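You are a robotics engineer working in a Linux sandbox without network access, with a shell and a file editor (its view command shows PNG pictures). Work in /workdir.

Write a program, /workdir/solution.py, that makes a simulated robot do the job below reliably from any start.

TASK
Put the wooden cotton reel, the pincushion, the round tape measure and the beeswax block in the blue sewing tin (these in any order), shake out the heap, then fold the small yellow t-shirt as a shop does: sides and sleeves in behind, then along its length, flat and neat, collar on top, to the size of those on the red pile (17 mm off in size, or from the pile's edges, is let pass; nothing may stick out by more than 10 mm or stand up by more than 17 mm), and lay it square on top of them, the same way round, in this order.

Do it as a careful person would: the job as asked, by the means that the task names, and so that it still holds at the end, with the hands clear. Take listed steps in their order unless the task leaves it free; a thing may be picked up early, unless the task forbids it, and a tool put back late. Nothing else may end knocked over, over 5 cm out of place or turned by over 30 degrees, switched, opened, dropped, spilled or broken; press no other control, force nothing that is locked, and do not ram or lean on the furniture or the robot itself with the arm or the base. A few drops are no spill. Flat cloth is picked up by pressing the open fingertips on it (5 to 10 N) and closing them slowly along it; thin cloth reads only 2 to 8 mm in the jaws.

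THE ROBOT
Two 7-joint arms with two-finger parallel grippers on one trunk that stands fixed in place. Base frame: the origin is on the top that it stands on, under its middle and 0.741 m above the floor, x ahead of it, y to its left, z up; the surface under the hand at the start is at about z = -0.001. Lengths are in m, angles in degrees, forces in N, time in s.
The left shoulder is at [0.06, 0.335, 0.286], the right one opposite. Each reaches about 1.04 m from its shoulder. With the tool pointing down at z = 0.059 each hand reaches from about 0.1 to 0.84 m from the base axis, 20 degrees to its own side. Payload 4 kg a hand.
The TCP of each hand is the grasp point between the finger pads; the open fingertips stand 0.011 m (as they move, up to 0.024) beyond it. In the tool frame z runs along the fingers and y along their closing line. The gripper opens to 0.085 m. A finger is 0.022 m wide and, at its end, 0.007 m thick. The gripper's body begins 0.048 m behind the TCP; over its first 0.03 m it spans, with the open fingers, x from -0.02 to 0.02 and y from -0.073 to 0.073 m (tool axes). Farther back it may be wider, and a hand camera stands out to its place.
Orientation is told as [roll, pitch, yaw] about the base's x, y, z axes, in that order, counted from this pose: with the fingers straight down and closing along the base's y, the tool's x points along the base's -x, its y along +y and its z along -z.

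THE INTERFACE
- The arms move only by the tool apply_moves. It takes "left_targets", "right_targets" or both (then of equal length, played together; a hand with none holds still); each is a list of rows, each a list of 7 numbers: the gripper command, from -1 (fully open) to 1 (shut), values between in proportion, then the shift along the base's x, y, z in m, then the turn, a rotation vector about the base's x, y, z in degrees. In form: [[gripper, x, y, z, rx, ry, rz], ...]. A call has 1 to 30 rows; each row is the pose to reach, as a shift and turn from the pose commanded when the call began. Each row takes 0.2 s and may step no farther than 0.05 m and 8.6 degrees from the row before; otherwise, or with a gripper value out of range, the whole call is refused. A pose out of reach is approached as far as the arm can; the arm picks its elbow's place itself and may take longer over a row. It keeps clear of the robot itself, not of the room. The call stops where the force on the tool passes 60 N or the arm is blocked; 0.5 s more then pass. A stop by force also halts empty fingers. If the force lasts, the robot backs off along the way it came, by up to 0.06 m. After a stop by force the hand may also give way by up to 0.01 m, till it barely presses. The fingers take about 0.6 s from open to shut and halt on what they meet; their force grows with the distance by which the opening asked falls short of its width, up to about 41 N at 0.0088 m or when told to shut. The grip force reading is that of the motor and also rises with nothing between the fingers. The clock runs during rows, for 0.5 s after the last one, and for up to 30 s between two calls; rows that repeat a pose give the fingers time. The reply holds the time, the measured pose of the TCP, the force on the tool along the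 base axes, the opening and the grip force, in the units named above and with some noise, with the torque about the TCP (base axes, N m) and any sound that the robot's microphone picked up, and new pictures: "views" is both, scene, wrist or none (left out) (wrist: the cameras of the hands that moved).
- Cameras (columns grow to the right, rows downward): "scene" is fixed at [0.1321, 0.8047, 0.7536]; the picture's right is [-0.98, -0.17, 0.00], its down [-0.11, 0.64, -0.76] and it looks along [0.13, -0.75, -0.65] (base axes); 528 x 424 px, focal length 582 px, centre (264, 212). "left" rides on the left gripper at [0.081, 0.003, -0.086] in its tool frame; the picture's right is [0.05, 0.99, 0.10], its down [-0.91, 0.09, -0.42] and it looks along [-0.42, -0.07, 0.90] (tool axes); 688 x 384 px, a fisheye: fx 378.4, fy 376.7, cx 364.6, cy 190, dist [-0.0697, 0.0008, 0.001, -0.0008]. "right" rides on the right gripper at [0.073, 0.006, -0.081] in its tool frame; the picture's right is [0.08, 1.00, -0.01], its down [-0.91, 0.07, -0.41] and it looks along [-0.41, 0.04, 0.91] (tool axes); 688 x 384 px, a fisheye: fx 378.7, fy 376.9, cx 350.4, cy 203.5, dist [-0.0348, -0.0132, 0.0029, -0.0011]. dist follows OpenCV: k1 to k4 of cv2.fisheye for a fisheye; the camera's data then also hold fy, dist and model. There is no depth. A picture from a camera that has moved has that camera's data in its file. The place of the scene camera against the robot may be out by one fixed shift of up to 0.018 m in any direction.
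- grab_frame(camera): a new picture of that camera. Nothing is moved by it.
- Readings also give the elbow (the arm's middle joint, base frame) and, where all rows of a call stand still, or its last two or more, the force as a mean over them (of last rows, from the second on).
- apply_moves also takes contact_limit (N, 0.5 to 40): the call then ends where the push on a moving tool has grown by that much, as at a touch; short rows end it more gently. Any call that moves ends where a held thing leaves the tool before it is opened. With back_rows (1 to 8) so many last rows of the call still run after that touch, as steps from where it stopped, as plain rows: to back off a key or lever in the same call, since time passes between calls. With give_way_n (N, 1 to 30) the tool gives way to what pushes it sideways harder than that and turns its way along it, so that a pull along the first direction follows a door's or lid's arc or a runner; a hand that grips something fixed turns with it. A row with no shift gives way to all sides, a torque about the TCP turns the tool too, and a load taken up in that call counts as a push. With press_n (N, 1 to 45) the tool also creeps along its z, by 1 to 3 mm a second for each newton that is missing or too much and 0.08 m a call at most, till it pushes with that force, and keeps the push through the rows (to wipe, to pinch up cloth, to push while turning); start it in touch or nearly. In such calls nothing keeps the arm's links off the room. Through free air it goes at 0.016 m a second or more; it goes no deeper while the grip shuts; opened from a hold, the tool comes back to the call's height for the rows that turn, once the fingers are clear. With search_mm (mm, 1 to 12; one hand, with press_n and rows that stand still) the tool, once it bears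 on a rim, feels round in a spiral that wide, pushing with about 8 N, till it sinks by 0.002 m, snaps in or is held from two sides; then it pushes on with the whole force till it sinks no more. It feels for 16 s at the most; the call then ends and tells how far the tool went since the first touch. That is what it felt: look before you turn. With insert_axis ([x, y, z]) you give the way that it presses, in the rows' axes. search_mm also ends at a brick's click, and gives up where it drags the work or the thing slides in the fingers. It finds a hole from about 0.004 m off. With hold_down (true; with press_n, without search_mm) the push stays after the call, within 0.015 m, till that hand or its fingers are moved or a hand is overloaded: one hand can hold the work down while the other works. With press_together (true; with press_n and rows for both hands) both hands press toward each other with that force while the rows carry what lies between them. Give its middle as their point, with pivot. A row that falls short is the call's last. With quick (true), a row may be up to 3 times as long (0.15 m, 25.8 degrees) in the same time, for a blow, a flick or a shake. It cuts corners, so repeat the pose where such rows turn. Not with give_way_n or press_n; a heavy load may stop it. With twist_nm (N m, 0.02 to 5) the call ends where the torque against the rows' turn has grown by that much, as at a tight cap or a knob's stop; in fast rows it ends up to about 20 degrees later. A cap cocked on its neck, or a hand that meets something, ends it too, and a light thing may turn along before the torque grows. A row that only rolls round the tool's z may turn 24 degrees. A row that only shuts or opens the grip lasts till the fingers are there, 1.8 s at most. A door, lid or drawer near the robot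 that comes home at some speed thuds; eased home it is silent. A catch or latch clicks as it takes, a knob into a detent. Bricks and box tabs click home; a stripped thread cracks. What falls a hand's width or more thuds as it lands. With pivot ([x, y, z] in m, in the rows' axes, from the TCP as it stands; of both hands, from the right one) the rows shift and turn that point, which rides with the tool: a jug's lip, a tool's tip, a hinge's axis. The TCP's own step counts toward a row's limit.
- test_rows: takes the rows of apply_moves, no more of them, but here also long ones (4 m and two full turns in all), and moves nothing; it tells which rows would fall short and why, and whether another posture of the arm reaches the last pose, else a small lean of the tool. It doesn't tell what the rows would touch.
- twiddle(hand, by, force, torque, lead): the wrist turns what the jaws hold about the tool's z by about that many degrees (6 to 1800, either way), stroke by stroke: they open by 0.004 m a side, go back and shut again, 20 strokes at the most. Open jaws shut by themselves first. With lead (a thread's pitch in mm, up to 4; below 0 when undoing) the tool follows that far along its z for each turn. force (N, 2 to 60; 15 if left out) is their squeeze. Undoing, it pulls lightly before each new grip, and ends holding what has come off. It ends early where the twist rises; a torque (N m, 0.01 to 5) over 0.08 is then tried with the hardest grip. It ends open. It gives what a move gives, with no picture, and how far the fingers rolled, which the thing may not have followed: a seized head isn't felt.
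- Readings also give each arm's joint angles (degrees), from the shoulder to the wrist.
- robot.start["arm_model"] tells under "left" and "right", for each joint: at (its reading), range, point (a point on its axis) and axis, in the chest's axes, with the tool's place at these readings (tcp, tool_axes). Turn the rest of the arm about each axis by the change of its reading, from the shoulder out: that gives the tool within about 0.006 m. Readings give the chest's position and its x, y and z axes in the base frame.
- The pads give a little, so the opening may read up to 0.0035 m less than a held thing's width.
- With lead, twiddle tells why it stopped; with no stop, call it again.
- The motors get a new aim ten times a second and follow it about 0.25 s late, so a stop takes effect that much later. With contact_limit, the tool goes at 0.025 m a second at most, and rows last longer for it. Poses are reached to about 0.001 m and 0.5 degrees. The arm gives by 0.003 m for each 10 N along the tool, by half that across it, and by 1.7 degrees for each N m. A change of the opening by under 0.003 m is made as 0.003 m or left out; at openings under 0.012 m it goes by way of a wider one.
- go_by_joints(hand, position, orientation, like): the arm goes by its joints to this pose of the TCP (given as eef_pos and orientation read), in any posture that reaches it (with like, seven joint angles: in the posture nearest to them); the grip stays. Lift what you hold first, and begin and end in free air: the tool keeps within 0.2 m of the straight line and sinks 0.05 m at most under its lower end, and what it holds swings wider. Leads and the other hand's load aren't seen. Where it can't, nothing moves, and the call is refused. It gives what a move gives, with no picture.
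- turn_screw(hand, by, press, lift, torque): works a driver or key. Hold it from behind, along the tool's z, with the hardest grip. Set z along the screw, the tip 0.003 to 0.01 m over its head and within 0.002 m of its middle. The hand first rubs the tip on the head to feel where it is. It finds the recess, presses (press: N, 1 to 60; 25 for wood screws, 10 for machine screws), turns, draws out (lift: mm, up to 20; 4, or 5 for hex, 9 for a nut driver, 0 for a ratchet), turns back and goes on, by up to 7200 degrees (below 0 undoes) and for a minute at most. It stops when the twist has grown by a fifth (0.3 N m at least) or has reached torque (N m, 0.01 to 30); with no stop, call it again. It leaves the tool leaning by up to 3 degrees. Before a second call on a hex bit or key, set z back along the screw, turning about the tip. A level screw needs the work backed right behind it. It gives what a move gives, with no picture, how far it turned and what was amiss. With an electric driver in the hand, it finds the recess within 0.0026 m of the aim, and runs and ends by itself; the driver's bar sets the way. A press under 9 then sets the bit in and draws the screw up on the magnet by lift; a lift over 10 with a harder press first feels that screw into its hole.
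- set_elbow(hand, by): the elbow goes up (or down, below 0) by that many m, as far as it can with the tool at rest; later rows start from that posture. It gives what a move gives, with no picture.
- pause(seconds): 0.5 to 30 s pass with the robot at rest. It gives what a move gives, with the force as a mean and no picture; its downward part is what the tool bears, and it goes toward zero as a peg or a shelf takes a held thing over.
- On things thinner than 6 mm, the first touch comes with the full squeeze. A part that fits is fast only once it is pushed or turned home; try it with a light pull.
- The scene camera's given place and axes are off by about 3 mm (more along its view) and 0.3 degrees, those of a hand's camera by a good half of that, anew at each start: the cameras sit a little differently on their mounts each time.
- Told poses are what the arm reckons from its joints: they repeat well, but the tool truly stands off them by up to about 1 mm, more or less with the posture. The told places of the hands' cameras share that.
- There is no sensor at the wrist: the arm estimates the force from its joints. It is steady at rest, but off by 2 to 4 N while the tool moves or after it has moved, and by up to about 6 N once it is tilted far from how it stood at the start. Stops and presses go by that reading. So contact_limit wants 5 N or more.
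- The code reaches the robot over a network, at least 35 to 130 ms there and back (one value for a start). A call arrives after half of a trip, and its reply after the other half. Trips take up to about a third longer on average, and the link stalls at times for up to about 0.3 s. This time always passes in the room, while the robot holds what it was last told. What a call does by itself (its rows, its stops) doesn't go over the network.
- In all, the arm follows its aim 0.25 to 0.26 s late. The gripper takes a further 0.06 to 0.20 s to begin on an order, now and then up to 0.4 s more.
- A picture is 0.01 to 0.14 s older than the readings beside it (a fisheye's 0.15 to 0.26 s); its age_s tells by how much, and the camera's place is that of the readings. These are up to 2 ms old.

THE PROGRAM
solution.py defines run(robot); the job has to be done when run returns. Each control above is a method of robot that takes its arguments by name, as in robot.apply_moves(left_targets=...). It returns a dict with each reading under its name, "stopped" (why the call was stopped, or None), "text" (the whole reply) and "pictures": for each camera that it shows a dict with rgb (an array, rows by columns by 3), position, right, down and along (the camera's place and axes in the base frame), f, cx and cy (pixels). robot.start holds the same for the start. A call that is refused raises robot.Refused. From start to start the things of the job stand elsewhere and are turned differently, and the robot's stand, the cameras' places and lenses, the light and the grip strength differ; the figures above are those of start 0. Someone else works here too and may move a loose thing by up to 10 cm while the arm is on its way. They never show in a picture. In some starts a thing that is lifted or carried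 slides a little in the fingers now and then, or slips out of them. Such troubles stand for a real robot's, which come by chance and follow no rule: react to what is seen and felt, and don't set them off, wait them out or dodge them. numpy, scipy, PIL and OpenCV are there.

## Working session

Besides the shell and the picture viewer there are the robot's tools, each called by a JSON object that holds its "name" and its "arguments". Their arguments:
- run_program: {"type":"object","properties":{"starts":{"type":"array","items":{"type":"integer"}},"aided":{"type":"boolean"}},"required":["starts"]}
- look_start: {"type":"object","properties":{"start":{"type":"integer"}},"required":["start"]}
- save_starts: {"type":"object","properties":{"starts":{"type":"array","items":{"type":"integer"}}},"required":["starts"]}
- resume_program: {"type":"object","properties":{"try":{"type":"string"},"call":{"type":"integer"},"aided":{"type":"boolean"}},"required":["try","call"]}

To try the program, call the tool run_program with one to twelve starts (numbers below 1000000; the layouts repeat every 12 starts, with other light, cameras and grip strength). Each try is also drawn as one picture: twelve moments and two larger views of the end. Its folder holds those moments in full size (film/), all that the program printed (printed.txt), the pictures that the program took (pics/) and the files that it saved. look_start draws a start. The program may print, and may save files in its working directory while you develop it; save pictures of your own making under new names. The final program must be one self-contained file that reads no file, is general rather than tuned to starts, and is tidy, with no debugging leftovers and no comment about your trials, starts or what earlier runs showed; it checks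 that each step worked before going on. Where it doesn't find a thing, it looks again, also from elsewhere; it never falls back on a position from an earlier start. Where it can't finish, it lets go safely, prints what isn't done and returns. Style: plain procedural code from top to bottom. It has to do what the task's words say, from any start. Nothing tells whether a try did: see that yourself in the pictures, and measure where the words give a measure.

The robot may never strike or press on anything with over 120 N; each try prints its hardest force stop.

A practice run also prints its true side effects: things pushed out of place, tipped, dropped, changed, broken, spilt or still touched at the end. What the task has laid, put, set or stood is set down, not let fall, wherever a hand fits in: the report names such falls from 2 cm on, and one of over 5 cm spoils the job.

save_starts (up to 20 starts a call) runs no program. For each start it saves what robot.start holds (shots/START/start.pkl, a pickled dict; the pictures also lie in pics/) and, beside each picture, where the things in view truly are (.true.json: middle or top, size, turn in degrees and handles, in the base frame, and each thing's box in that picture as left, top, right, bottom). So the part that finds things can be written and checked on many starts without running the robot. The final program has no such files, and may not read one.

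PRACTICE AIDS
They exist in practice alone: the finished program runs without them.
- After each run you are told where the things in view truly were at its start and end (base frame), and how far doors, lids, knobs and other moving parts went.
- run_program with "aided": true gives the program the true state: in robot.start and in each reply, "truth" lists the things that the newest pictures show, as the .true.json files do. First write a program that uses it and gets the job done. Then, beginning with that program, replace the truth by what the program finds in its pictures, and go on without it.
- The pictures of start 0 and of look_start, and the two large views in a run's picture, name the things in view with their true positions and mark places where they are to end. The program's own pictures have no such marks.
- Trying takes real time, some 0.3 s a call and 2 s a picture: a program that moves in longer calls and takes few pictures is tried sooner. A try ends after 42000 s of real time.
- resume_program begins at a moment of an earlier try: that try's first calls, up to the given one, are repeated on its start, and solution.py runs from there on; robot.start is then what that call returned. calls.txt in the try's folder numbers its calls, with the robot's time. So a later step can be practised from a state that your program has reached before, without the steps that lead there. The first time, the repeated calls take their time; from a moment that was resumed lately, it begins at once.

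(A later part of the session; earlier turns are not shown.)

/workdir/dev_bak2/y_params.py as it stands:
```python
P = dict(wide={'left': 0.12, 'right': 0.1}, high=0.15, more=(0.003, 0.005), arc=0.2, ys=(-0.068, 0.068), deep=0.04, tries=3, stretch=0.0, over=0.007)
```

View /workdir/pics/a.png

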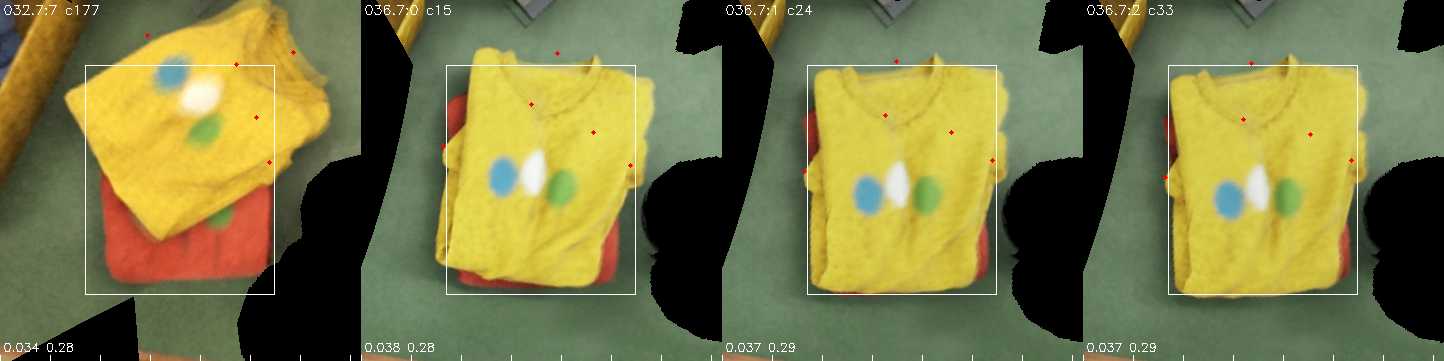

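```bash
cd /workdir; wc -l dev/*.py; cat dev/b.sh; cat dev/y_params.py; cat dev/a_motion.py
```

```text
   496 dev/a_motion.py
   197 dev/b_vision.py
   138 dev/c_room.py
    15 dev/chk.py
    14 dev/crop.py
   141 dev/d_things.py
    29 dev/e.py
   267 dev/e_cloth.py
    13 dev/e_lamp.py
    27 dev/e_main.py
     4 dev/ed.py
     5 dev/embed.py
   146 dev/f_pile.py
    34 dev/fake.py
    20 dev/fitik.py
   163 dev/g_job.py
    11 dev/gaps.py
    40 dev/geo.py
    22 dev/kin.py
    12 dev/lay.py
   101 dev/lib0.py
    25 dev/maps.py
    24 dev/maps0.py
    22 dev/maps1.py
    17 dev/mk.py
    10 dev/mosaic.py
    39 dev/off.py
    14 dev/pk.py
    15 dev/plot.py
    31 dev/pre.py
    27 dev/res.py
    27 dev/sc.py
    15 dev/sf.py
    19 dev/sheet.py
    23 dev/st.py
    39 dev/tab.py
    33 dev/top.py
     9 dev/v.py
     2 dev/y_params.py
    55 dev/z_dev.py
    50 dev/z_exp.py
  2391 total
#!/bin/bash
cd /workdir; python3 dev/mk.py dev/a_motion.py dev/b_vision.py dev/c_room.py dev/d_things.py dev/e_cloth.py dev/f_pile.py dev/g_job.py dev/y_params.py dev/z_dev.py dev/z_exp.py dev/e.py
export OMP_NUM_THREADS=1
[ $# -gt 0 ] && printf '%s\n' "$@" | xargs -P 2 -I{} sh -c 'python3 dev/fake.py $(echo {} | tr , " ") >/dev/null'
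for s in "$@"; do f=/tmp/dry${s%%,*}/out.txt; echo -n "$s: "; grep -oE " t [0-9.]+" $f | tail -1 | tr '\n' ' '; grep -E "^cost|^[A-Za-z]*Error|^Failed|Starting|line .* in " $f | sed 's/|.*//; s/ *File.*py", line [0-9]* *, in//' | tr '\n' ';' | cut -c1-420; echo; done
P = dict(wide={'left': 0.12, 'right': 0.1}, high=0.15, more=(0.003, 0.005), ys=(-0.068, 0.068), deep=0.04, tries=2, stretch=0.007, over=0.011, mirror=2, way=0, short=0.06, final=0.1)
_overlap = overlap
import contextlib
import itertools

import cv2
import numpy as np
from scipy import ndimage
from scipy.sparse import csgraph
from scipy.spatial.transform import Rotation

HANDS = ('left', 'right')
OTHER = {'left': 'right', 'right': 'left'}
UP = np.array([0.0, 0.0, 1.0])
WIDEST = 0.085                      # opening of the jaws
FINGER = 0.022                      # width of a finger
TIP = 0.024                         # from the TCP to the shut fingertips
WRIST = 0.31                        # from the wrist joint to the TCP
UPPER_ARM, FOREARM = 0.421, 0.314
TABLE = (1.45, 0.80)                # along the back wall, and out from it
SHELF_DEPTH, SHELF_HEIGHT = 0.34, 0.785
BRACKET_HEIGHT = 0.655
DRAWN_IN = (-18, 0, 120, 0, 78)     # joints 2 to 6 with the hand close to the pedestal
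BARRED = 1000.0                     # the cost of what can't be done

st = {}                             # the robot, its newest readings and what has been found


class Failed(Exception):
    """A step could not be done."""


def expect(true, trouble):
    if not true:
        raise Failed(trouble)


# ---------------------------------------------------------------- geometry

def length(v):
    return np.linalg.norm(v, axis=-1)


def unit(v):
    return np.asarray(v, float) / (np.linalg.norm(v, axis=-1, keepdims=True) + 1e-12)


def heading(degrees):
    a = np.radians(degrees)
    return np.stack([np.cos(a), np.sin(a), 0 * a], -1)


def bearing(v):
    return np.degrees(np.arctan2(v[..., 1], v[..., 0]))


def wrap(degrees, period=360.0):
    return (degrees + period / 2) % period - period / 2


def at(point, height=0.0):
    """The place at this height above the table."""
    return np.array([point[0], point[1], st['table_z'] + height])


def turn(vector):
    return Rotation.from_rotvec(vector, degrees=True).as_matrix()


def turn_between(first, second):
    return Rotation.from_matrix(second @ first.T).as_rotvec(degrees=True)


def tool(facing, lean=0.0, toward=0.0):
    """Tool axes: fingers down with the camera on the side `facing`, then leant to point `toward`."""
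    return turn(lean * heading(toward - 90)) @ np.column_stack([heading(facing), heading(facing - 90), -UP])


def into(frame, points):
    """Points of the base frame as seen from a frame (x, y, yaw) on the table."""
    return (np.asarray(points)[..., :2] - frame[:2]) @ heading(frame[2] + np.array([0, 90]))[:, :2].T


def out_of(frame, points, height=0.0):
    """Points given in a frame (x, y, yaw) on the table, as places in the base frame."""
    return at(frame, height) + np.asarray(points, float) @ heading(frame[2] + np.array([0, 90]))


def placed(frames, points):
    """Where points given in a frame lie, for any number of frames."""
    x, y = heading(frames[..., None, 2])[..., :2], heading(frames[..., None, 2] + 90)[..., :2]
    return frames[..., None, :2] + points[:, :1] * x + points[:, 1:] * y


def shifted(frame, x, y=0.0, yaw=0.0):
    return np.r_[out_of(frame, (x, y))[:2], frame[2] + yaw]


def lattice(low, high, count=8):
    return np.reshape(np.stack(np.meshgrid(*np.linspace(low, high, count).T), -1), (-1, 2))


def patch(frame, low, high, height=0.0):
    """Places that cover a rectangle given in a frame."""
    return out_of(frame, lattice(low, high), height)


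def footprint(size, count=6):
    return lattice(-np.array(size[:2]) / 2, np.array(size[:2]) / 2, count)


def beside(frame, size, points):
    """How far points lie outside a rectangle; below zero inside it."""
    out = np.abs(into(frame, points)) - np.array(size[:2]) / 2
    return length(np.maximum(out, 0)) + np.minimum(out.max(-1), 0)


def lack(value, wanted, scale):
    """A cost that grows as a value falls short of what is wanted."""
    return (np.maximum(wanted - value, 0) / scale) ** 2


# ---------------------------------------------------------------- the arms' model

def pose(hand):
    """The place of the fingertips and the tool's axes."""
    axes = Rotation.from_euler('xyz', st['now'][hand + '_orientation'], degrees=True).as_matrix() @ tool(180)
    return st['now'][hand + '_eef_pos'] + TIP * axes[:, 2], axes


def joints(hand):
    return np.array(st['now'][hand + '_joint angles'], float)


def holds(hand):
    return st['gap'][hand] == 0


def shoulder(hand):
    return st['arm'][hand]['shoulder']


def read_arms(start):
    st['arm'] = {}
    for hand in HANDS:
        arm = st['arm'][hand] = {key: np.array(value, float) for key, value in start['arm_model'][hand].items()}
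        points = np.vstack([arm['point'], arm['tcp'] + TIP * arm['tool_axes'][2]]) + start['chest position']
        arm.update(foot=points[0], link=np.diff(points, axis=0), shoulder=np.r_[points[0, :2], points[1, 2]],
                   cross=np.cross(np.eye(3), unit(arm['axis'])[:, None]))


def kinematics(hand, q):
    """Fingertips, tool axes, and a point and the direction of each joint's axis, for any number of postures."""
    arm = st['arm'][hand]
    a = np.radians(q - arm['at'])[..., None, None]
    turns = np.eye(3) + np.sin(a) * arm['cross'] + (1 - np.cos(a)) * (arm['cross'] @ arm['cross'])
    for i in range(1, 7):
        turns[..., i, :, :] = turns[..., i - 1, :, :] @ turns[..., i, :, :]
    links = (turns @ arm['link'][..., None])[..., 0]
    ends = arm['foot'] + np.cumsum(links, -2)
    return ends[..., 6, :], turns[..., 6, :, :] @ arm['tool_axes'].T, ends - links, (turns @ arm['axis'][..., None])[..., 0]


def settle(hand, q, tip, axes, free=np.ones(7)):
    """Joint angles for poses by the least change from q, as the arm finds them, and whether they get there."""
    for _ in range(9):
        now, now_axes, points, directions = kinematics(hand, q)
        spin = axes @ np.swapaxes(now_axes, -1, -2)
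        error = np.concatenate([tip - now, 0.5 * (spin - np.swapaxes(spin, -1, -2))[..., [2, 0, 1], [1, 2, 0]]], -1)
        there = (np.abs(error).max(-1) < 0.001) & (np.trace(spin, axis1=-1, axis2=-2) > 2)
        if there.all():
            break
        columns = np.concatenate([np.cross(directions, now[..., None, :] - points), directions], -1) * free[:, None]
        square = np.swapaxes(columns, -1, -2) @ columns + 1e-5 * np.eye(6)
        change = np.degrees(columns @ np.linalg.solve(square, error[..., None]))[..., 0]
        q = q + change * np.minimum(1, 25 / (np.abs(change).max(-1, keepdims=True) + 1e-9))
    return q, there


def postures(hand, tip, axes, twist):
    """Elbow-up joint angles for a row of poses, with the upper arm twisted as given, and whether they get there."""
    wrist = tip - (TIP + WRIST) * axes[:, :, 2] - shoulder(hand)
    span = np.clip(length(wrist), 0.2, 0.73)
    lift = np.arccos((UPPER_ARM ** 2 + span ** 2 - FOREARM ** 2) / (2 * UPPER_ARM * span))
    q = np.zeros((len(axes), 7))
    q[:, 0] = bearing(wrist) * st['arm'][hand]['axis'][0, 2]
    q[:, 1] = np.degrees(np.arccos(unit(wrist)[:, 2]) - lift)
    q[:, 3] = np.degrees(np.arccos((span ** 2 - UPPER_ARM ** 2 - FOREARM ** 2) / (2 * UPPER_ARM * FOREARM)))
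    _, straight, _, directions = kinematics(hand, q)
    m = np.swapaxes(straight, 1, 2) @ axes
    angles = np.degrees([np.arctan2(m[:, 1, 2], m[:, 0, 2]), np.arccos(np.clip(m[:, 2, 2], -1, 1)), np.arctan2(m[:, 2, 1], -m[:, 2, 0])]).T
    angles = np.where(np.abs(angles[:, :1]) > 110, wrap(angles * [1, -1, 1] + [180, 0, 180]), angles)
    q[:, 4:] = angles * np.sign((directions[:, 4:] @ straight)[:, [0, 1, 2], [2, 1, 2]])
    for part in (0.5, 1):
        q[:, 2] = part * twist
        q, there = settle(hand, q, tip, axes, free=np.array([1, 1, 0, 1, 1, 1, 1]))
    return wrap(q), there


def joint_room(hand, q):
    """Degrees to the nearest end of a joint, or to a nearly straight elbow."""
    limits = st['arm'][hand]['range']
    return np.minimum(np.minimum(q - limits[:, 0], limits[:, 1] - q).min(-1), np.abs(q[..., 3]) - 10)


def arm_balls(hand, q):
    """The arm as balls (x, y, z, radius): pedestal, upper arm, forearm, hand and fingers."""
    tip, axes, points, _ = kinematics(hand, q)
    top, elbow, wrist, gap = shoulder(hand), points[..., 3:4, :], points[..., 5:6, :], st['gap'][hand]
    parts = [(0, 0, -0.274, 0.045), (0, 0, -0.224, 0.042), (0, 0, -0.174, 0.042), (0, 0, -0.129, 0.042),
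             (0.055, 0.02, -0.184, 0.03), (0.055, -0.02, -0.184, 0.03), (0.083, 0, -0.117, 0.024), (-0.045, 0, -0.144, 0.02)]
    for side in (-1, 1):
        parts += [(0, side * (0.035 + 0.22 * gap), -0.09, 0.02), (0, side * (0.015 + gap / 2), -0.052, 0.016),
                  (0, side * (0.004 + gap / 2), -0.019, 0.011)]
    parts = np.array(parts)
    centres = np.concatenate([top + 0 * elbow - np.array([0.25, 0.19, 0.13, 0.07, 0])[:, None] * UP,
                              top + np.linspace(0.2, 1, 5)[:, None] * (elbow - top),
                              elbow + np.linspace(0.25, 1, 4)[:, None] * (wrist - elbow),
                              tip[..., None, :] + parts[:, :3] @ np.swapaxes(axes, -1, -2)], -2)
    radii = np.r_[[0.05] * 4, 0.068, 0.058, 0.05, 0.05, 0.055, 0.062, 0.054, 0.046, 0.045, 0.052, parts[:, 3]]
    return np.concatenate([centres, radii[:, None] + 0 * centres[..., :1]], -1)


def ball_gap(some, others):
    a, b = some[..., :3], others[..., :3]
    squares = (a * a).sum(-1)[..., None] + (b * b).sum(-1)[..., None, :] - 2 * a @ np.swapaxes(b, -1, -2)
    return (np.sqrt(np.abs(squares)) - some[..., None, 3] - others[..., None, :, 3]).min((-1, -2))


MAST = np.array([(0, 0, 0.03, 0.055), (0.025, 0, 0.09, 0.038), (-0.05, 0, 0.105, 0.035), (-0.085, 0, 0.11, 0.035)]
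                + [(-0.005 - 0.2 * z, 0, 0.11 + z, 0.02) for z in np.arange(0.03, 0.9, 0.03)])


def room_gap(balls):
    """The least distance of an arm from the walls, the shelf, the table, what stands on it and its own pedestal."""
    moving = balls[..., 5:, :]
    along, out = np.moveaxis(into(st['table'], moving), -1, 0)
    height, radius = moving[..., 2] - st['table_z'], moving[..., 3]
    shelf = np.hypot(np.maximum(out - SHELF_DEPTH, 0), np.maximum(SHELF_HEIGHT - height, 0))
    shelf[..., :6] += 0.02          # the elbow passes under it even at its highest
    strut = BRACKET_HEIGHT + (SHELF_HEIGHT - BRACKET_HEIGHT) * out / 0.28
    bracket = np.hypot(np.minimum(np.abs(along - 0.015), np.abs(along - TABLE[0] + 0.015)),
                       np.maximum.reduce([0.9 * (strut - height), out - 0.28, 0 * out]))
    gaps = [along, out, shelf, bracket]
    for frame, size in st['boxes'].values():
        gaps.append(np.hypot(np.maximum(beside(frame, size, moving), 0), np.maximum(height - size[2], 0)))
    return np.minimum.reduce([(np.minimum.reduce(gaps) - radius).min(-1), (height - radius)[..., :-6].min(-1),
                              ball_gap(moving, MAST), ball_gap(balls[..., 15:, :], balls[..., :7, :])])


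# ---------------------------------------------------------------- planning

LEANS = np.array([np.zeros(3)] + [lean * heading(side) for lean in (8, 16, 25, 35, 46, 58, 72, 86) for side in range(0, 360, 30)])


def cut_up(paths, step, swing):
    """Each hand's waypoints (place, axes, a size) with so many put between that no step or turn is too large."""
    result = {hand: [path[0]] for hand, path in paths.items()}
    for k in range(1, max(map(len, paths.values()))):
        legs = {hand: (result[hand][-1], path[min(k, len(path) - 1)]) for hand, path in paths.items()}
        turns = {hand: turn_between(a[1], b[1]) for hand, (a, b) in legs.items()}
        count = int(np.ceil(max(max(length(b[0] - a[0]) / step, length(turns[hand]) / swing, 1) for hand, (a, b) in legs.items())))
        for hand, (a, b) in legs.items():
            result[hand] += [(a[0] + f * (b[0] - a[0]), turn(f * turns[hand]) @ a[1], (1 - f) * abs(a[2]) + f * abs(b[2]))
                             for f in np.arange(1, count) / count] + [b]
    return result


def strain(hand, q, there, other):
    """The cost of postures: it grows near joint ends, near the room and near the other arm's balls."""
    balls = arm_balls(hand, q)
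    gap, room = np.minimum(room_gap(balls), ball_gap(balls, other)), joint_room(hand, q)
    return lack(gap, 0.03, 0.01) + lack(room, 15, 6) + lack(np.abs(q[..., 5]), 20, 12) + BARRED * (~there | (gap < 0.004) | (room < 2.5))


def best_leans(hand, nodes, others, anew):
    """The cheapest way to lean one tool along its nodes (place, axes, lean allowed): cost, axes and postures.

    An allowance below zero keeps the closing line level, so that both fingertips touch together.
    """
    layers = []
    for (tip, wanted, slack), other in zip(nodes, others):
        leans = LEANS[(length(LEANS) <= abs(slack) + 0.5) & ((slack > 0) | (np.abs(LEANS[:, 0]) < 0.1))]
        axes, own = wanted @ turn(leans), 2 * (length(leans) / max(abs(slack), 1)) ** 2
        if layers:
            total = cost[:, None] + 8 * length(layers[-1][0][:, None, :, 2] - axes[:, :, 2]) ** 2
            back = total.argmin(0)
            q, there = settle(hand, layers[-1][1][back], tip, axes)
            cost = total.min(0) + own + strain(hand, q, there, other) + (np.abs(q - layers[-1][1][back]).max(1) / 40) ** 4
        elif anew:
            twist = np.repeat([0, 25, -25, 55, -55], len(axes))
            axes, back = np.tile(axes, (5, 1, 1)), None
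            q, there = postures(hand, tip, axes, twist)
            cost = np.tile(own, 5) + (twist / 60) ** 2 + strain(hand, q, there, other)
        else:
            axes, q, back, cost = pose(hand)[1][None], joints(hand)[None], None, np.zeros(1)
        layers.append((axes, q, back))
    best, chosen = cost.argmin(), []
    for axes, q, back in layers[::-1]:
        chosen.insert(0, (axes[best], q[best]))
        best = None if back is None else back[best]
    return cost.min(), [axes for axes, _ in chosen], np.array([q for _, q in chosen])


def plan(paths, anew=False):
    """Leans and postures for waypoints (place, axes, lean allowed); `anew` leaves the first posture free."""
    nodes = cut_up(paths, 0.09, 30)
    count = len(next(iter(nodes.values())))
    balls = {hand: [arm_balls(hand, joints(hand))[:5 if hand in paths or anew and not holds(hand) else None]] * count
             for hand in HANDS}
    result = {'cost': {}, 'path': {}, 'q': {}}
    for hand in list(paths) * len(paths):
        result['cost'][hand], axes, result['q'][hand] = best_leans(hand, nodes[hand], balls[OTHER[hand]], anew)
        result['path'][hand] = [(node[0] + FINGER / 2 * abs(a[2, 0]) * UP, a) for node, a in zip(nodes[hand], axes)]
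        balls[hand] = arm_balls(hand, result['q'][hand])
    return dict(result, cost=sum(result['cost'].values()))


def cheapest(plans, good=0):
    """The cheapest of some plans, or the first that is good enough."""
    best = {'cost': np.inf}
    for one in plans:
        best = min(best, one, key=lambda one: one['cost'])
        if best['cost'] < good:
            break
    return best


def half_turned(path):
    return [(tip, axes * [-1, -1, 1], slack) for tip, axes, slack in path]


def plan_either_way(paths):
    """The best plan from a free posture, with each tool as given or half a turn round."""
    choices = [[(plan({hand: way}, True)['cost'], hand, way) for way in (path, half_turned(path))] for hand, path in paths.items()]
    best = {'cost': np.inf}
    for choice in sorted(itertools.product(*choices), key=lambda choice: sum(c[0] for c in choice)):
        if sum(c[0] for c in choice) < best['cost'] - 1:
            best = cheapest([best, plan({hand: way for _, hand, way in choice}, True)])
    return best


# ---------------------------------------------------------------- moving

def command(name, **arguments):
    st['now'] = getattr(st['robot'], name)(**arguments)
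    return st['now']


def jaw(hand):
    return st['now'][hand + '_finger_gap']


def force(hand):
    return np.array(st['now'][hand + '_ft_force'])


def grip_value(gap):
    return float(np.clip(1 - 2 * gap / WIDEST, -1, 1))


def check_rows(rows):
    """Refuse rows in which an arm would fall short or come to touch something."""
    balls = {hand: arm_balls(hand, joints(hand)) for hand in HANDS}
    for hand in rows:
        angles = [joints(hand)]
        for tip, axes, _ in rows[hand][1:]:
            q, there = settle(hand, angles[-1], tip, axes)
            if not there or joint_room(hand, q) < -2:
                raise Failed('the %s arm does not reach' % hand)
            angles.append(q)
        balls[hand] = arm_balls(hand, np.array(angles))
    gaps = np.minimum.reduce([room_gap(balls[hand]) for hand in rows] + [ball_gap(*balls.values())])
    if gaps.min() < min(0, gaps[0]) - 0.004:
        raise Failed('an arm has no room for its move')


def move(paths, pace=0.045, rest=0, **options):
    """Go along waypoints (fingertips, axes, opening; None keeps one), `pace` metres a row; False if stopped."""
    full = {}
    for hand, path in paths.items():
        full[hand] = [(*pose(hand), st['gap'][hand])]
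        for given in path:
            full[hand].append(tuple(old if new is None else new for old, new in zip(full[hand][-1], (*given, None, None))))
    rows = cut_up(full, pace, 24 if options.get('quick') else 8)
    check_rows(rows)
    rows = {hand: [(tip - TIP * axes[:, 2], axes, gap) for tip, axes, gap in row + row[-1:] * rest] for hand, row in rows.items()}
    for first in range(0, len(next(iter(rows.values()))) - 1, 30):
        targets = {}
        for hand, row in rows.items():
            (origin, origin_axes, _), *part = row[first:first + 31]
            targets[hand + '_targets'] = [[grip_value(gap), *(p - origin), *turn_between(origin_axes, axes)] for p, axes, gap in part]
            st['gap'][hand] = float(part[-1][2])
        if command('apply_moves', **targets, **options)['stopped']:
            return False
    return True


def upright(hand):
    """The tool's axes without its lean."""
    axes = pose(hand)[1]
    return turn(unit(np.cross(axes[:, 2], -UP)) * np.degrees(np.arccos(np.clip(-axes[2, 2], -1, 1)))) @ axes


def carry(paths, **options):
    """Go along waypoints (fingertips, axes, lean allowed), leaning the tools as the arms need."""
    best = plan({hand: [(pose(hand)[0], upright(hand), 90)] + path for hand, path in paths.items()})
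    return move({hand: path[1:] for hand, path in best['path'].items()}, **options)


def joint_line(first, second):
    return np.linspace(first, second, 3 + int(np.abs(second - first)[:6].max() / 4 + abs(second - first)[6] / 20))[1:-1]


def is_free(hand, q, other, floor):
    """Which postures keep the least gap and the hand's least height given in `floor`."""
    balls = arm_balls(hand, q)
    return (np.minimum(room_gap(balls), ball_gap(balls, other)) >= floor[0]) & ((balls[:, 13:, 2] - balls[:, 13:, 3]).min(1) >= floor[1])


def joint_route(hand, goal):
    """Postures that lead to the goal by straight lines in the joints; None if no way is found."""
    now = joints(hand)
    other = arm_balls(OTHER[hand], joints(OTHER[hand]))
    ends = arm_balls(hand, np.array([now, goal]))
    if ball_gap(ends[1], other) < 0:
        return None
    floor = (min(0.014, room_gap(ends).min(), ball_gap(ends, other).min()) - 0.002,
             min(st['table_z'] + 0.14, (ends[:, 13:, 2] - ends[:, 13:, 3]).min()) - 0.01)
    chance = np.random.default_rng(0)
    spread = np.linspace(4, 45, 240)[:, None] * [1, 0.6, 1, 0.6, 0.5, 0.6, 0.3]
    vias = now + np.clip(chance.uniform(-0.3, 1.3, (len(spread), 1)), 0, 1) * (goal - now) + chance.normal(0, spread)
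    vias[:100:4, 1:6] = DRAWN_IN + chance.normal(0, spread[:100:4, 1:6])
    nodes = np.vstack([now, goal, vias[(joint_room(hand, vias) > 4) & is_free(hand, vias, other, floor)]])
    costs = np.abs(nodes[:, None] - nodes).max(2) + 15
    for _ in range(1500):
        route, onward = [0], csgraph.dijkstra(costs, indices=1, return_predecessors=True)[1]
        if onward[0] < 0:
            break
        while route[-1] != 1 and is_free(hand, joint_line(nodes[route[-1]], nodes[onward[route[-1]]]), other, floor).all():
            route.append(onward[route[-1]])
        if route[-1] == 1:
            return list(nodes[route[1:]])
        blocked = [route[-1], onward[route[-1]]]
        costs[blocked] += 4
        costs[blocked, blocked[::-1]] = np.inf
    return None


def go_to_posture(hand, goal):
    """Take an empty hand through free air to these joint angles; False if no way is found."""
    route = joint_route(hand, goal) if np.abs(goal - joints(hand)).max() > 1 else []
    while route:
        tip, axes, _, _ = kinematics(hand, route[0])
        orientation = Rotation.from_matrix(axes @ tool(180).T).as_euler('xyz', degrees=True)
        try:
            command('go_by_joints', hand=hand, position=(tip - TIP * axes[:, 2]).tolist(),
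                    orientation=orientation.tolist(), like=route[0].tolist())
        except st['robot'].Refused:
            if np.abs(route[0] - joints(hand)).max() < 15:
                return False
            route.insert(0, (route[0] + joints(hand)) / 2)
            continue
        if st['now']['stopped']:
            raise Failed('the %s arm was stopped on its way' % hand)
        route.pop(0)
    return route is not None


def make_way(hand, balls):
    """Park an empty hand well clear of these balls, unless it is so already; False if no way is found."""
    if holds(hand) or ball_gap(arm_balls(hand, joints(hand))[6:], balls) > 0.035:
        return True
    side, far, high = (np.ravel(a) for a in np.meshgrid(np.arange(-170, 171, 10), (0.23, 0.28, 0.35, 0.45), (0.17, 0.3)))
    tips = at(shoulder(hand)) + far[:, None] * heading(side) + high[:, None] * UP
    q, there = postures(hand, tips, np.array([tool(s) for s in side]), 0)
    q[:, 6] = np.clip(joints(hand)[6], -150, 150)
    cost = (strain(hand, q, there, arm_balls(OTHER[hand], joints(OTHER[hand]))) + np.abs(q - joints(hand)).max(1) / 30
            + lack(ball_gap(arm_balls(hand, q)[:, 6:], balls), 0.08, 0.015))
    return any(go_to_posture(hand, q[i]) for i in np.argsort(cost)[:24:3] if cost[i] < BARRED)


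def begin(best):
    """Take the empty hands to where a plan begins, and an idle hand out of its way."""
    def arrive(hand):
        if hand in best['q']:
            return go_to_posture(hand, best['q'][hand][0])
        return make_way(hand, arm_balls(OTHER[hand], best['q'][OTHER[hand]]).reshape(-1, 4))

    expect(best['cost'] < BARRED, 'the arms do not reach')
    order = sorted(HANDS, key=lambda hand: hand in best['q'])
    for first, second in (order, order, order[::-1]):
        there = arrive(first)
        if arrive(second) and (there or arrive(first)):
            return
        for hand in (hand for hand in (second, first, second) if not holds(hand)):
            go_to_posture(hand, np.r_[joints(hand)[0], DRAWN_IN, joints(hand)[6]])
    raise Failed('the arms find no way')
```

```bash
cd /workdir; cat dev/f_pile.py dev/g_job.py
```

```text
# ---------------------------------------------------------------- onto the pile

GRIP_DEPTH = 0.02                   # how far in from its edge the folded shirt is pinched
SPREAD = 0.08                       # how far from its middle the folded shirt rubs on what it lies on, on average
AXLE = 0.044                        # how far behind its middle it turns when it is trailed
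CORNERS = np.array([(1, 1), (-1, 1), (-1, -1), (1, -1)]) * PILE[:2] / 2
RIM = np.linspace(CORNERS, np.roll(CORNERS, 1, 0), 5, endpoint=False).reshape(-1, 2)


def see_pile():
    """Find the frame of the pile's top shirt, with x toward its collar and away from its print."""
    pictures = view(patch(st['pile'], (-0.14, -0.12), (0.14, 0.12), PILE[2]), (0.4, 0.48))
    frame, score = find(pictures, 'pile', st['pile'], 0.12)
    expect(score > SURE, 'the red pile is not to be seen')
    red, cells = from_above(pictures, redness, frame, 0.14, 0.034)[0], grid(0.14, CELL)
    inner = (np.abs(cells) < 0.07).all(2)
    red = red > 0.45 * np.median(red[inner])
    if cells[inner & ~red][:, 0].sum() > 0:
        frame, red = shifted(frame, 0, 0, 180), red[::-1, ::-1]
    exact = packet_of(frame, outline_of(red))[0]
    st['pile'][:] = exact if length(exact[:2] - frame[:2]) < 0.015 and abs(exact[2] - frame[2]) < 4 else frame


def see_packet(near):
    height = level(near) + 0.012
    outline = see_cloth(near, patch(near, (-0.14, -0.12), (0.14, 0.12), height), height, (0.4, 0.48))
    expect(print_shows(outline), 'the front of the shirt is not on top')
    rough = max((np.r_[outline.mean(0), yaw] for yaw in range(-40, 41, 5)), key=lambda frame: _overlap(into(frame, outline), CORNERS))
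    packet, outline = packet_of(shifted(near, *rough), into(rough, outline))
    expect(overlap(outline, CORNERS) > 0.8, 'the folded shirt is out of shape')
    return packet, outline


def fold_grip(outline):
    return np.array([np.median(edge(outline[:, ::-1], np.linspace(-0.06, 0.06, 7), -1)) + GRIP_DEPTH, 0])


def pulled(frames, grip, way, far):
    """Where the folded shirt slides when a grip is drawn so far, all the time in the same way as seen from the shirt."""
    pull, swing = heading(way)[..., :2], grip[..., ::-1] * [-1, 1]
    spin = (pull * swing).sum(-1) / SPREAD ** 2
    far = far / length(pull + spin[..., None] * swing)
    angle = np.degrees(spin * far)
    return frames + (far * np.sinc(angle / 360))[..., None] * heading(frames[..., 2] + way + angle / 2) + angle[..., None] * UP


def routes(packet, goal):
    """The frames along many routes on which the shirt, drawn by its fold, follows like a trailer to the goal.

    Each is made of a straight, a bend, a straight, a bend and a straight; a radius above zero bends to the left.
    """
    radii = np.outer((1, -1), (0.07, 0.095, 0.125, 0.17, 0.25)).ravel()
    lead, first, second, last = np.transpose([*itertools.product(np.arange(0, 0.25, 0.04), radii, radii, (0, 0.03, 0.08, 0.15, 0.22, 0.3))])
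    yaw = packet[2] + 180
    between = out_of(goal, np.c_[AXLE + last, -second]) - out_of(packet, np.c_[AXLE - lead, -first])
    slant = np.arcsin(np.clip((second - first) / length(between), -1, 1))
    across = bearing(between) - np.degrees(slant)
    bends = [np.abs(radius) * np.radians(np.sign(radius) * angle % 360) for radius, angle in ((first, across - yaw), (second, goal[2] + 180 - across))]
    legs = [(lead, np.inf), (bends[0], first), (length(between) * np.cos(slant), np.inf), (bends[1], second), (last, np.inf)]
    left, place = np.linspace(0, sum(long for long, _ in legs), 40), out_of(packet, (AXLE, 0))
    for long, radius in legs:
        part = np.clip(left, 0, long)
        angle = np.degrees(part / radius)
        left, place, yaw = left - long, place + (part * np.sinc(angle / 360))[..., None] * heading(yaw + angle / 2), yaw + angle
    return np.dstack([(place + AXLE * heading(yaw))[..., :2], yaw - 180])[:, np.abs(slant) < 1.5]


def best_route(packet, grip):
    """The frames along a short, smooth route to the pile with room round it; where room is short, it ends askew."""
    def ending(tug):
        frames = routes(packet, pulled(st['pile'], grip + [0, 0.07 * np.sign(tug)], 180 + P['way'] * np.sign(tug), -max(abs(tug), P['short'])))
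        swept = placed(frames[1:], RIM)
        steps, turns = length(np.diff(frames[..., :2], axis=0)), np.radians(np.diff(frames[..., 2], axis=0))
        near = np.clip(1 - beside(st['pile'], PILE, swept).min(2) / 0.06, 0.0, 2.5)
        room = free_room(swept, but='pile').min(2)
        crowded = lack(room, 0.025, 0.002) + lack(room, 0.005, 0.0005)
        costs = (steps * (10 + 20 * near + crowded) + turns ** 2 / steps * (0.1 + 8 * near + (turns / steps / 12) ** 4)).sum(0)
        return {'cost': costs.min() + 200 * abs(tug), 'frames': frames[:, costs.argmin()]}

    return cheapest(map(ending, (0, 0.08, -0.08, 0.14, -0.14, 0.2, -0.2)), 120)['frames']


def plan_drag(hand, frames, grip, heights):
    """A plan to pinch the folded shirt at a grip, lead it through frames at these heights and lay its edge out."""
    places, outs = placed(frames, grip[None])[:, 0], frames[:, 2] + 180
    path = [(at(place, height), tool(angle + 90), 58) for place, height, angle in zip(places, heights, outs)]
    end, axes, _ = path.pop()
    path += [(end + far * heading(outs[-1]) + up * UP, axes, 35) for far, up in ((0, 0), (0, -0.008), (0.035, 0.004), (0.035, 0.1))]
    return dict(plan_pinch({hand: (at(places[0], 0.004), outs[0])}, {hand: path[1:]}, 2 * GRIP_DEPTH), frames=frames, grips=places)


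def plan_transfer(grip, frames):
    """A plan to drag the folded shirt low along a route, lifting its fold only over the pile's edge."""
    places = placed(frames, grip[None])[:, 0]
    run = np.cumsum(length(np.diff(places, axis=0, prepend=places[:1])))
    fold = beside(st['pile'], PILE, placed(frames, grip + np.outer((-0.08, 0, 0.08), (0, 1))))
    first, rim = (run[off > -0.005][-1] for off in (fold.min(1), fold[:, 1]))
    nodes = np.linspace(0, run[-1], 2 + int(run[-1] / 0.04))
    heights = np.interp(nodes, [first - 0.12, first - 0.035, min(rim + 0.015, run[-1] - 0.06), run[-1]], [0.035, 0.1, 0.1, PILE[2] + 0.02])
    frames = np.column_stack([np.interp(nodes, run, column) for column in frames.T])
    return cheapest(plan_drag(hand, frames, grip, heights) for hand in HANDS)


def miss(frames):
    """How far the corners of a folded shirt in these frames lie from those of the pile."""
    return np.abs(into(st['pile'], placed(frames, CORNERS)) - CORNERS).max((-1, -2))


def plan_tug(packet, outline):
    """A plan for the pull at the fold that, alone or with one more, brings the shirt nearest to lying square on the pile."""
    y, askew, far = np.transpose([*itertools.product(np.linspace(-0.068, 0.068, 5), range(-60, 61, 12), np.geomspace(0.005, 0.2, 24))])
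    grips = np.c_[np.full_like(y, outline[:, 0].min() + GRIP_DEPTH), y]
    once, effort = pulled(packet, grips, 180 + askew, far), far * (0.05 + (askew / 160) ** 2 + (y / 0.3) ** 2)
    costs = effort + np.maximum(-free_room(placed(once, RIM), but='pile').min(1), 0)
    onward = [(miss(pulled(frame, grips[::2], 180 + askew[::2], far[::2])) + 1.5 * effort[::2]).min() for frame in once]
    costs += np.minimum(miss(once), 0.004 + np.array(onward))

    def plans():
        for i in np.argsort(costs)[:12]:
            grip = np.array([edge(outline[:, ::-1], y[i], -1) + GRIP_DEPTH, y[i]])
            frames = pulled(packet, grip, 180 + askew[i], np.linspace(0, far[i] + P['over'], 3 + int(far[i] / 0.04)))
            for hand in HANDS:
                yield dict(plan_drag(hand, frames, grip, [PILE[2] + 0.02] * len(frames)), gain=miss(packet) - costs[i])

    return cheapest(plans(), 60)


def edges_off(packet, outline):
    """How far each of the folded shirt's four edges lies out beyond the pile's."""
    points = into(st['pile'], out_of(packet, outline))
    return np.r_[points.max(0), -points.min(0)] - np.tile(PILE[:2], 2) / 2


def lay_on_pile(packet, outline):
    """Draw the folded shirt onto the pile and tug it square."""
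    see_pile()
    for _ in range(7):
        if beside(st['pile'], PILE, packet) > 0:
            best = plan_transfer(fold_grip(outline), best_route(packet, fold_grip(outline)))
        elif np.abs(edges_off(packet, outline) + 0.002).max() < 0.009 or (best := plan_tug(packet, outline))['gain'] < 0.002:
            break
        end = lead_cloth(best, 0.025)
        packet, outline = see_packet(best['frames'][length(best['grips'] - end[:2]).argmin()])
    expect(np.abs(edges_off(packet, outline) + 0.002).max() < P['final'], 'the shirt does not lie square on the pile')


# ---------------------------------------------------------------- the job

def best_frame(frames, costs, judge, good, apart):
    """The best of some frames by their rough costs, together with what a closer look by `judge` adds."""
    tried = []
    while len(tried) < 20 and len(frames) and min(tried, default=(np.inf,))[0] > costs.min() + good + 5 * len(tried):
        frame = frames[costs.argmin()]
        tried.append((costs.min() + judge(frame), *frame))
        different = length(frames[:, :2] - frame[:2]) + 0.002 * np.abs(frames[:, 2] - frame[2]) > apart
        frames, costs = frames[different], costs[different]
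    expect(tried, 'there is no room on the table')
    return np.array(min(tried)[1:])


def reach_cost(hand, places, x, y, *outs):
    """A rough cost for a hand to pinch at a spot, best with the first of these bearings, for each of many folding places."""
    leans, outs = np.radians([0, 16, -16, 25, -25, 35, -35])[:, None, None, None], np.array(outs)[:, None]
    tips = np.c_[placed(places, np.array([(x, y)]))[:, 0], np.zeros(len(places))]
    span = length(tips + (TIP + WRIST) * (np.sin(leans) * heading(places[:, 2] + outs + 90) + np.cos(leans) * UP) - shoulder(hand))
    costs = lack(span, 0.28, 0.015) + lack(-span, -0.68, 0.012) + lack(-span, -0.712, 0.001) + 6 * leans[..., 0] ** 2
    costs += np.abs(outs - outs[0]) / 3 + lack(length(tips[:, :2] - shoulder(hand)[:2]), 0.27, 0.008)
    return costs.min((0, 1)) + lack(np.abs(beside(st['board'], BOARD, tips)), 0.048, 0.009)


def pinching_cost(places, first, second):
    """The same for both hands at two spots."""
    return np.minimum(*(reach_cost('left', places, *a) + reach_cost('right', places, *b) for a, b in ((first, second), (second, first))))


def folding_cost(place):
    st['place'], cost = place, plan_length(shifted(place, 0.012), outline_of(filled(STRIP)))['cost']
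    for side in (-1, 1):
        cost += plan_side(place, outline_of(filled(OPEN)), side, side * WIDTH / 2)['cost'] if cost < BARRED else BARRED
    return cost


def opening_cost(across):
    st['across'] = across
    return plan_shoulders(outline_of(filled(ACROSS)))['cost']


def choose_place():
    """Choose where to fold, with room for the open shirt and its edges in reach, and where to lay it across first."""
    places = np.array([shifted(st['table'], along, out, yaw - 90) for along in np.arange(0.25, TABLE[0] - 0.25, 0.015)
                       for out in np.arange(0.25, 0.5, 0.015) for yaw in range(-40, 41, 10)])
    places = places[free_room(placed(places, RIM - [0.13, 0]), but='pile').min(1) > 0]
    room = free_room(placed(places, outline_of(filled(OPEN))[::20])).min(1)
    places, room = places[room > 0], room[room > 0]
    costs = lack(room, 0.035, 0.006) + lack(free_room(placed(places, OPEN[[3, 5, 6, 8]])), 0.085, 0.012).sum(1)
    costs += (places[:, 2] / 20) ** 2 + ((places[:, 2] + 90 - st['table'][2]) / 15) ** 2
    costs += pinching_cost(places, (0.2, 0.07, 0, 35), (0.2, -0.07, 0, -35))
    for side in (-1, 1):
        costs += pinching_cost(places, (-0.16, 0.16 * side, 90 * side, 125 * side, 170 * side), (0.11, 0.24 * side, 90 * side))
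    st['place'] = best_frame(places, costs, folding_cost, 40, 0.03)
    shifts = lattice((-0.08, -0.06), (0.08, 0.06), 13)
    places = np.array([shifted(st['place'], *shift) for shift in shifts])
    costs = lack(free_room(placed(places, ACROSS)).min(1), 0.06, 0.008) + (length(shifts) / 0.03) ** 2
    st['across'] = best_frame(places, costs + pinching_cost(places, (-0.058, 0.235, 82, 57), (0.17, -0.008, 12, -13)), opening_cost, 30, 0.025)


def see_heap():
    """Search the table for the yellow shirt, and give a frame at it and its outline."""
    for frame in [st['place'], st['pile']] + [shifted(st['table'], along, 0.4) for along in (0.35, 1.1)]:
        with contextlib.suppress(Failed):
            outline = see_cloth(frame, patch(frame, (-0.3, -0.15), (0, 0.15)), 0.01)
            middle = shifted(frame, *outline.mean(0))
            if level(middle) < PILE[2] and np.abs(outline).max() < REACH - 0.01:
                return frame, outline
            return middle, see_cloth(middle, patch(middle, (-0.15, -0.15), (0.15, 0.15)), level(middle) + 0.01)
    raise Failed('the yellow shirt is not to be seen')


def parking_cost(goal):
    """What it costs to take the tin to a place and back, and to fold while it stands there."""
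    cost = 2 * plan_tin(st['tin'], goal)['cost'] + 2 * plan_tin(goal, st['tin'])['cost']
    if cost < BARRED:
        st['boxes']['tin'] = (goal, (*TIN[:2], TIN_FULL))
        cost += folding_cost(st['place'])
        del st['boxes']['tin']
    return cost


def parking_place(heap):
    """A place for the tin that is out of the way of the folding and of the way from there to the pile."""
    home = st['tin']
    goals = np.array([np.r_[shifted(st['table'], along, out)[:2], home[2] + wrap(st['table'][2] + yaw - home[2], 180)]
                      for along in np.arange(0.1, TABLE[0], 0.025) for out in np.arange(0.09, TABLE[1], 0.025) for yaw in (0, 45, 90, 135)])
    goals = goals[free_room(placed(goals, footprint(TIN))).min(1) > 0.008]
    swept = placed(np.linspace(home, goals, 14)[1:], footprint(TIN, 5))
    room = np.minimum(free_room(swept), beside(*heap, swept)).min((0, 2))
    frames = best_route(shifted(st['place'], -0.13, 0, 180), np.array([GRIP_DEPTH - PILE[0] / 2, 0]))
    busy = [(st['place'], (0.47, 0.52)), (st['board'], BOARD)] + [(frame, PILE) for frame in frames[::2]]
    clear = np.min([beside(*box, swept[-1]).min(1) for box in busy], 0)
    costs = lack(room, 0.02, 0.004) + lack(clear, 0.07, 0.012) + 5 * length(goals[:, :2] - home[:2]) + np.abs(goals[:, 2] - home[2]) / 60
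    walls = placed(np.linspace(home, goals, 8), np.array([(TIN[0] / 2, 0), (-TIN[0] / 2, 0)]))
    spans = np.array([length(walls - shoulder(hand)[:2]) for hand in HANDS])
    costs += (lack(spans, 0.25, 0.01) + lack(-spans, -0.66, 0.005) + lack(into(st['table'], walls).min(-1), 0.1, 0.01)).max(1).min((0, 2))
    return best_frame(goals, costs, parking_cost, 30 + folding_cost(st['place']), 0.1)


def spread(frame, outline, tip):
    """Pick the shirt up by a tip, shake it out and lay it open, face down; give its frame and outline."""
    take_tip(frame, outline, tip)
    take_tail()
    outline = lay_across()
    expect(overlap(outline, ACROSS) > 0.82, 'the shirt is still tangled')
    expect(not print_shows(outline), 'the shirt lies face up')
    move(pinch(plan_shoulders(outline)))
    release()
    outline = see_cloth(st['place'], patch(st['place'], (-0.21, -0.22), (0.22, 0.22)))
    expect(not print_shows(outline), 'the shirt lies face up')
    frame, outline = lined_up(st['place'], outline)
    expect(overlap(outline, OPEN) > 0.88, 'the shirt does not lie open')
    return frame, outline


def fold(frame, outline):
    """Fold the open shirt's sides in and its collar end over; give the frame and outline of the folded shirt."""
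    xs, line = np.linspace(-0.17, 0.13, 13), -WIDTH / 2
    for side in (-1, 1):
        lead_cloth(plan_side(frame, outline, side, line))
        outline = see_cloth(frame, patch(frame, (-0.21, -0.11), (0.23, 0.17 - 0.06 * side)), 0.01)
        expect(np.abs(edge(outline, xs, side) - line).max() < 0.025, 'a side is not folded in straight')
        line = np.median(edge(outline, xs, side)) + WIDTH
    lead_cloth(plan_length(frame, outline))
    return see_packet(shifted(frame, -0.13, 0, 180))


def sleeve_tip(frame, outline):
    """The tip to start again by: the sleeve that brings the shirt face down if it can be told, else the right end."""
    places, face_up = out_of(frame, outline), int(print_shows(outline))
    for where, shape, cuffs in (('across', ACROSS, (0, 8)), ('across', ACROSS * [1, -1], (8, 0)), ('place', OPEN, (8, 3))):
        if overlap(into(st[where], places), shape) > 0.78:
            return outline[length(into(st[where], places) - 1.2 * shape[cuffs[face_up]]).argmin()]
    return outline[(length(outline - outline.mean(0)) - into(st['place'], places) @ [0.1, 0.3]).argmax()]


def put_shirt_away(frame, outline):
    tip = outline[(length(outline - outline.mean(0)) - 0.2 * length(outline - into(frame, st['board']))).argmax()]
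    for _ in range(P['tries']):
        try:
            return lay_on_pile(*fold(*spread(frame, outline, tip)))
        except Failed as trouble:
            print('Starting again with the shirt:', trouble)
            release()
            frame, outline = see_heap()
            tip = sleeve_tip(frame, outline)
    raise Failed('the shirt could not be folded')


def job():
    survey()
    fill_tin()
    home = st['tin']
    see_pile()
    choose_place()
    frame, outline = see_heap()
    move_tin(parking_place((shifted(frame, *(outline.min(0) + outline.max(0)) / 2), np.ptp(outline, axis=0))))
    put_shirt_away(frame, outline)
    move_tin(home)
    fill_tin()
```

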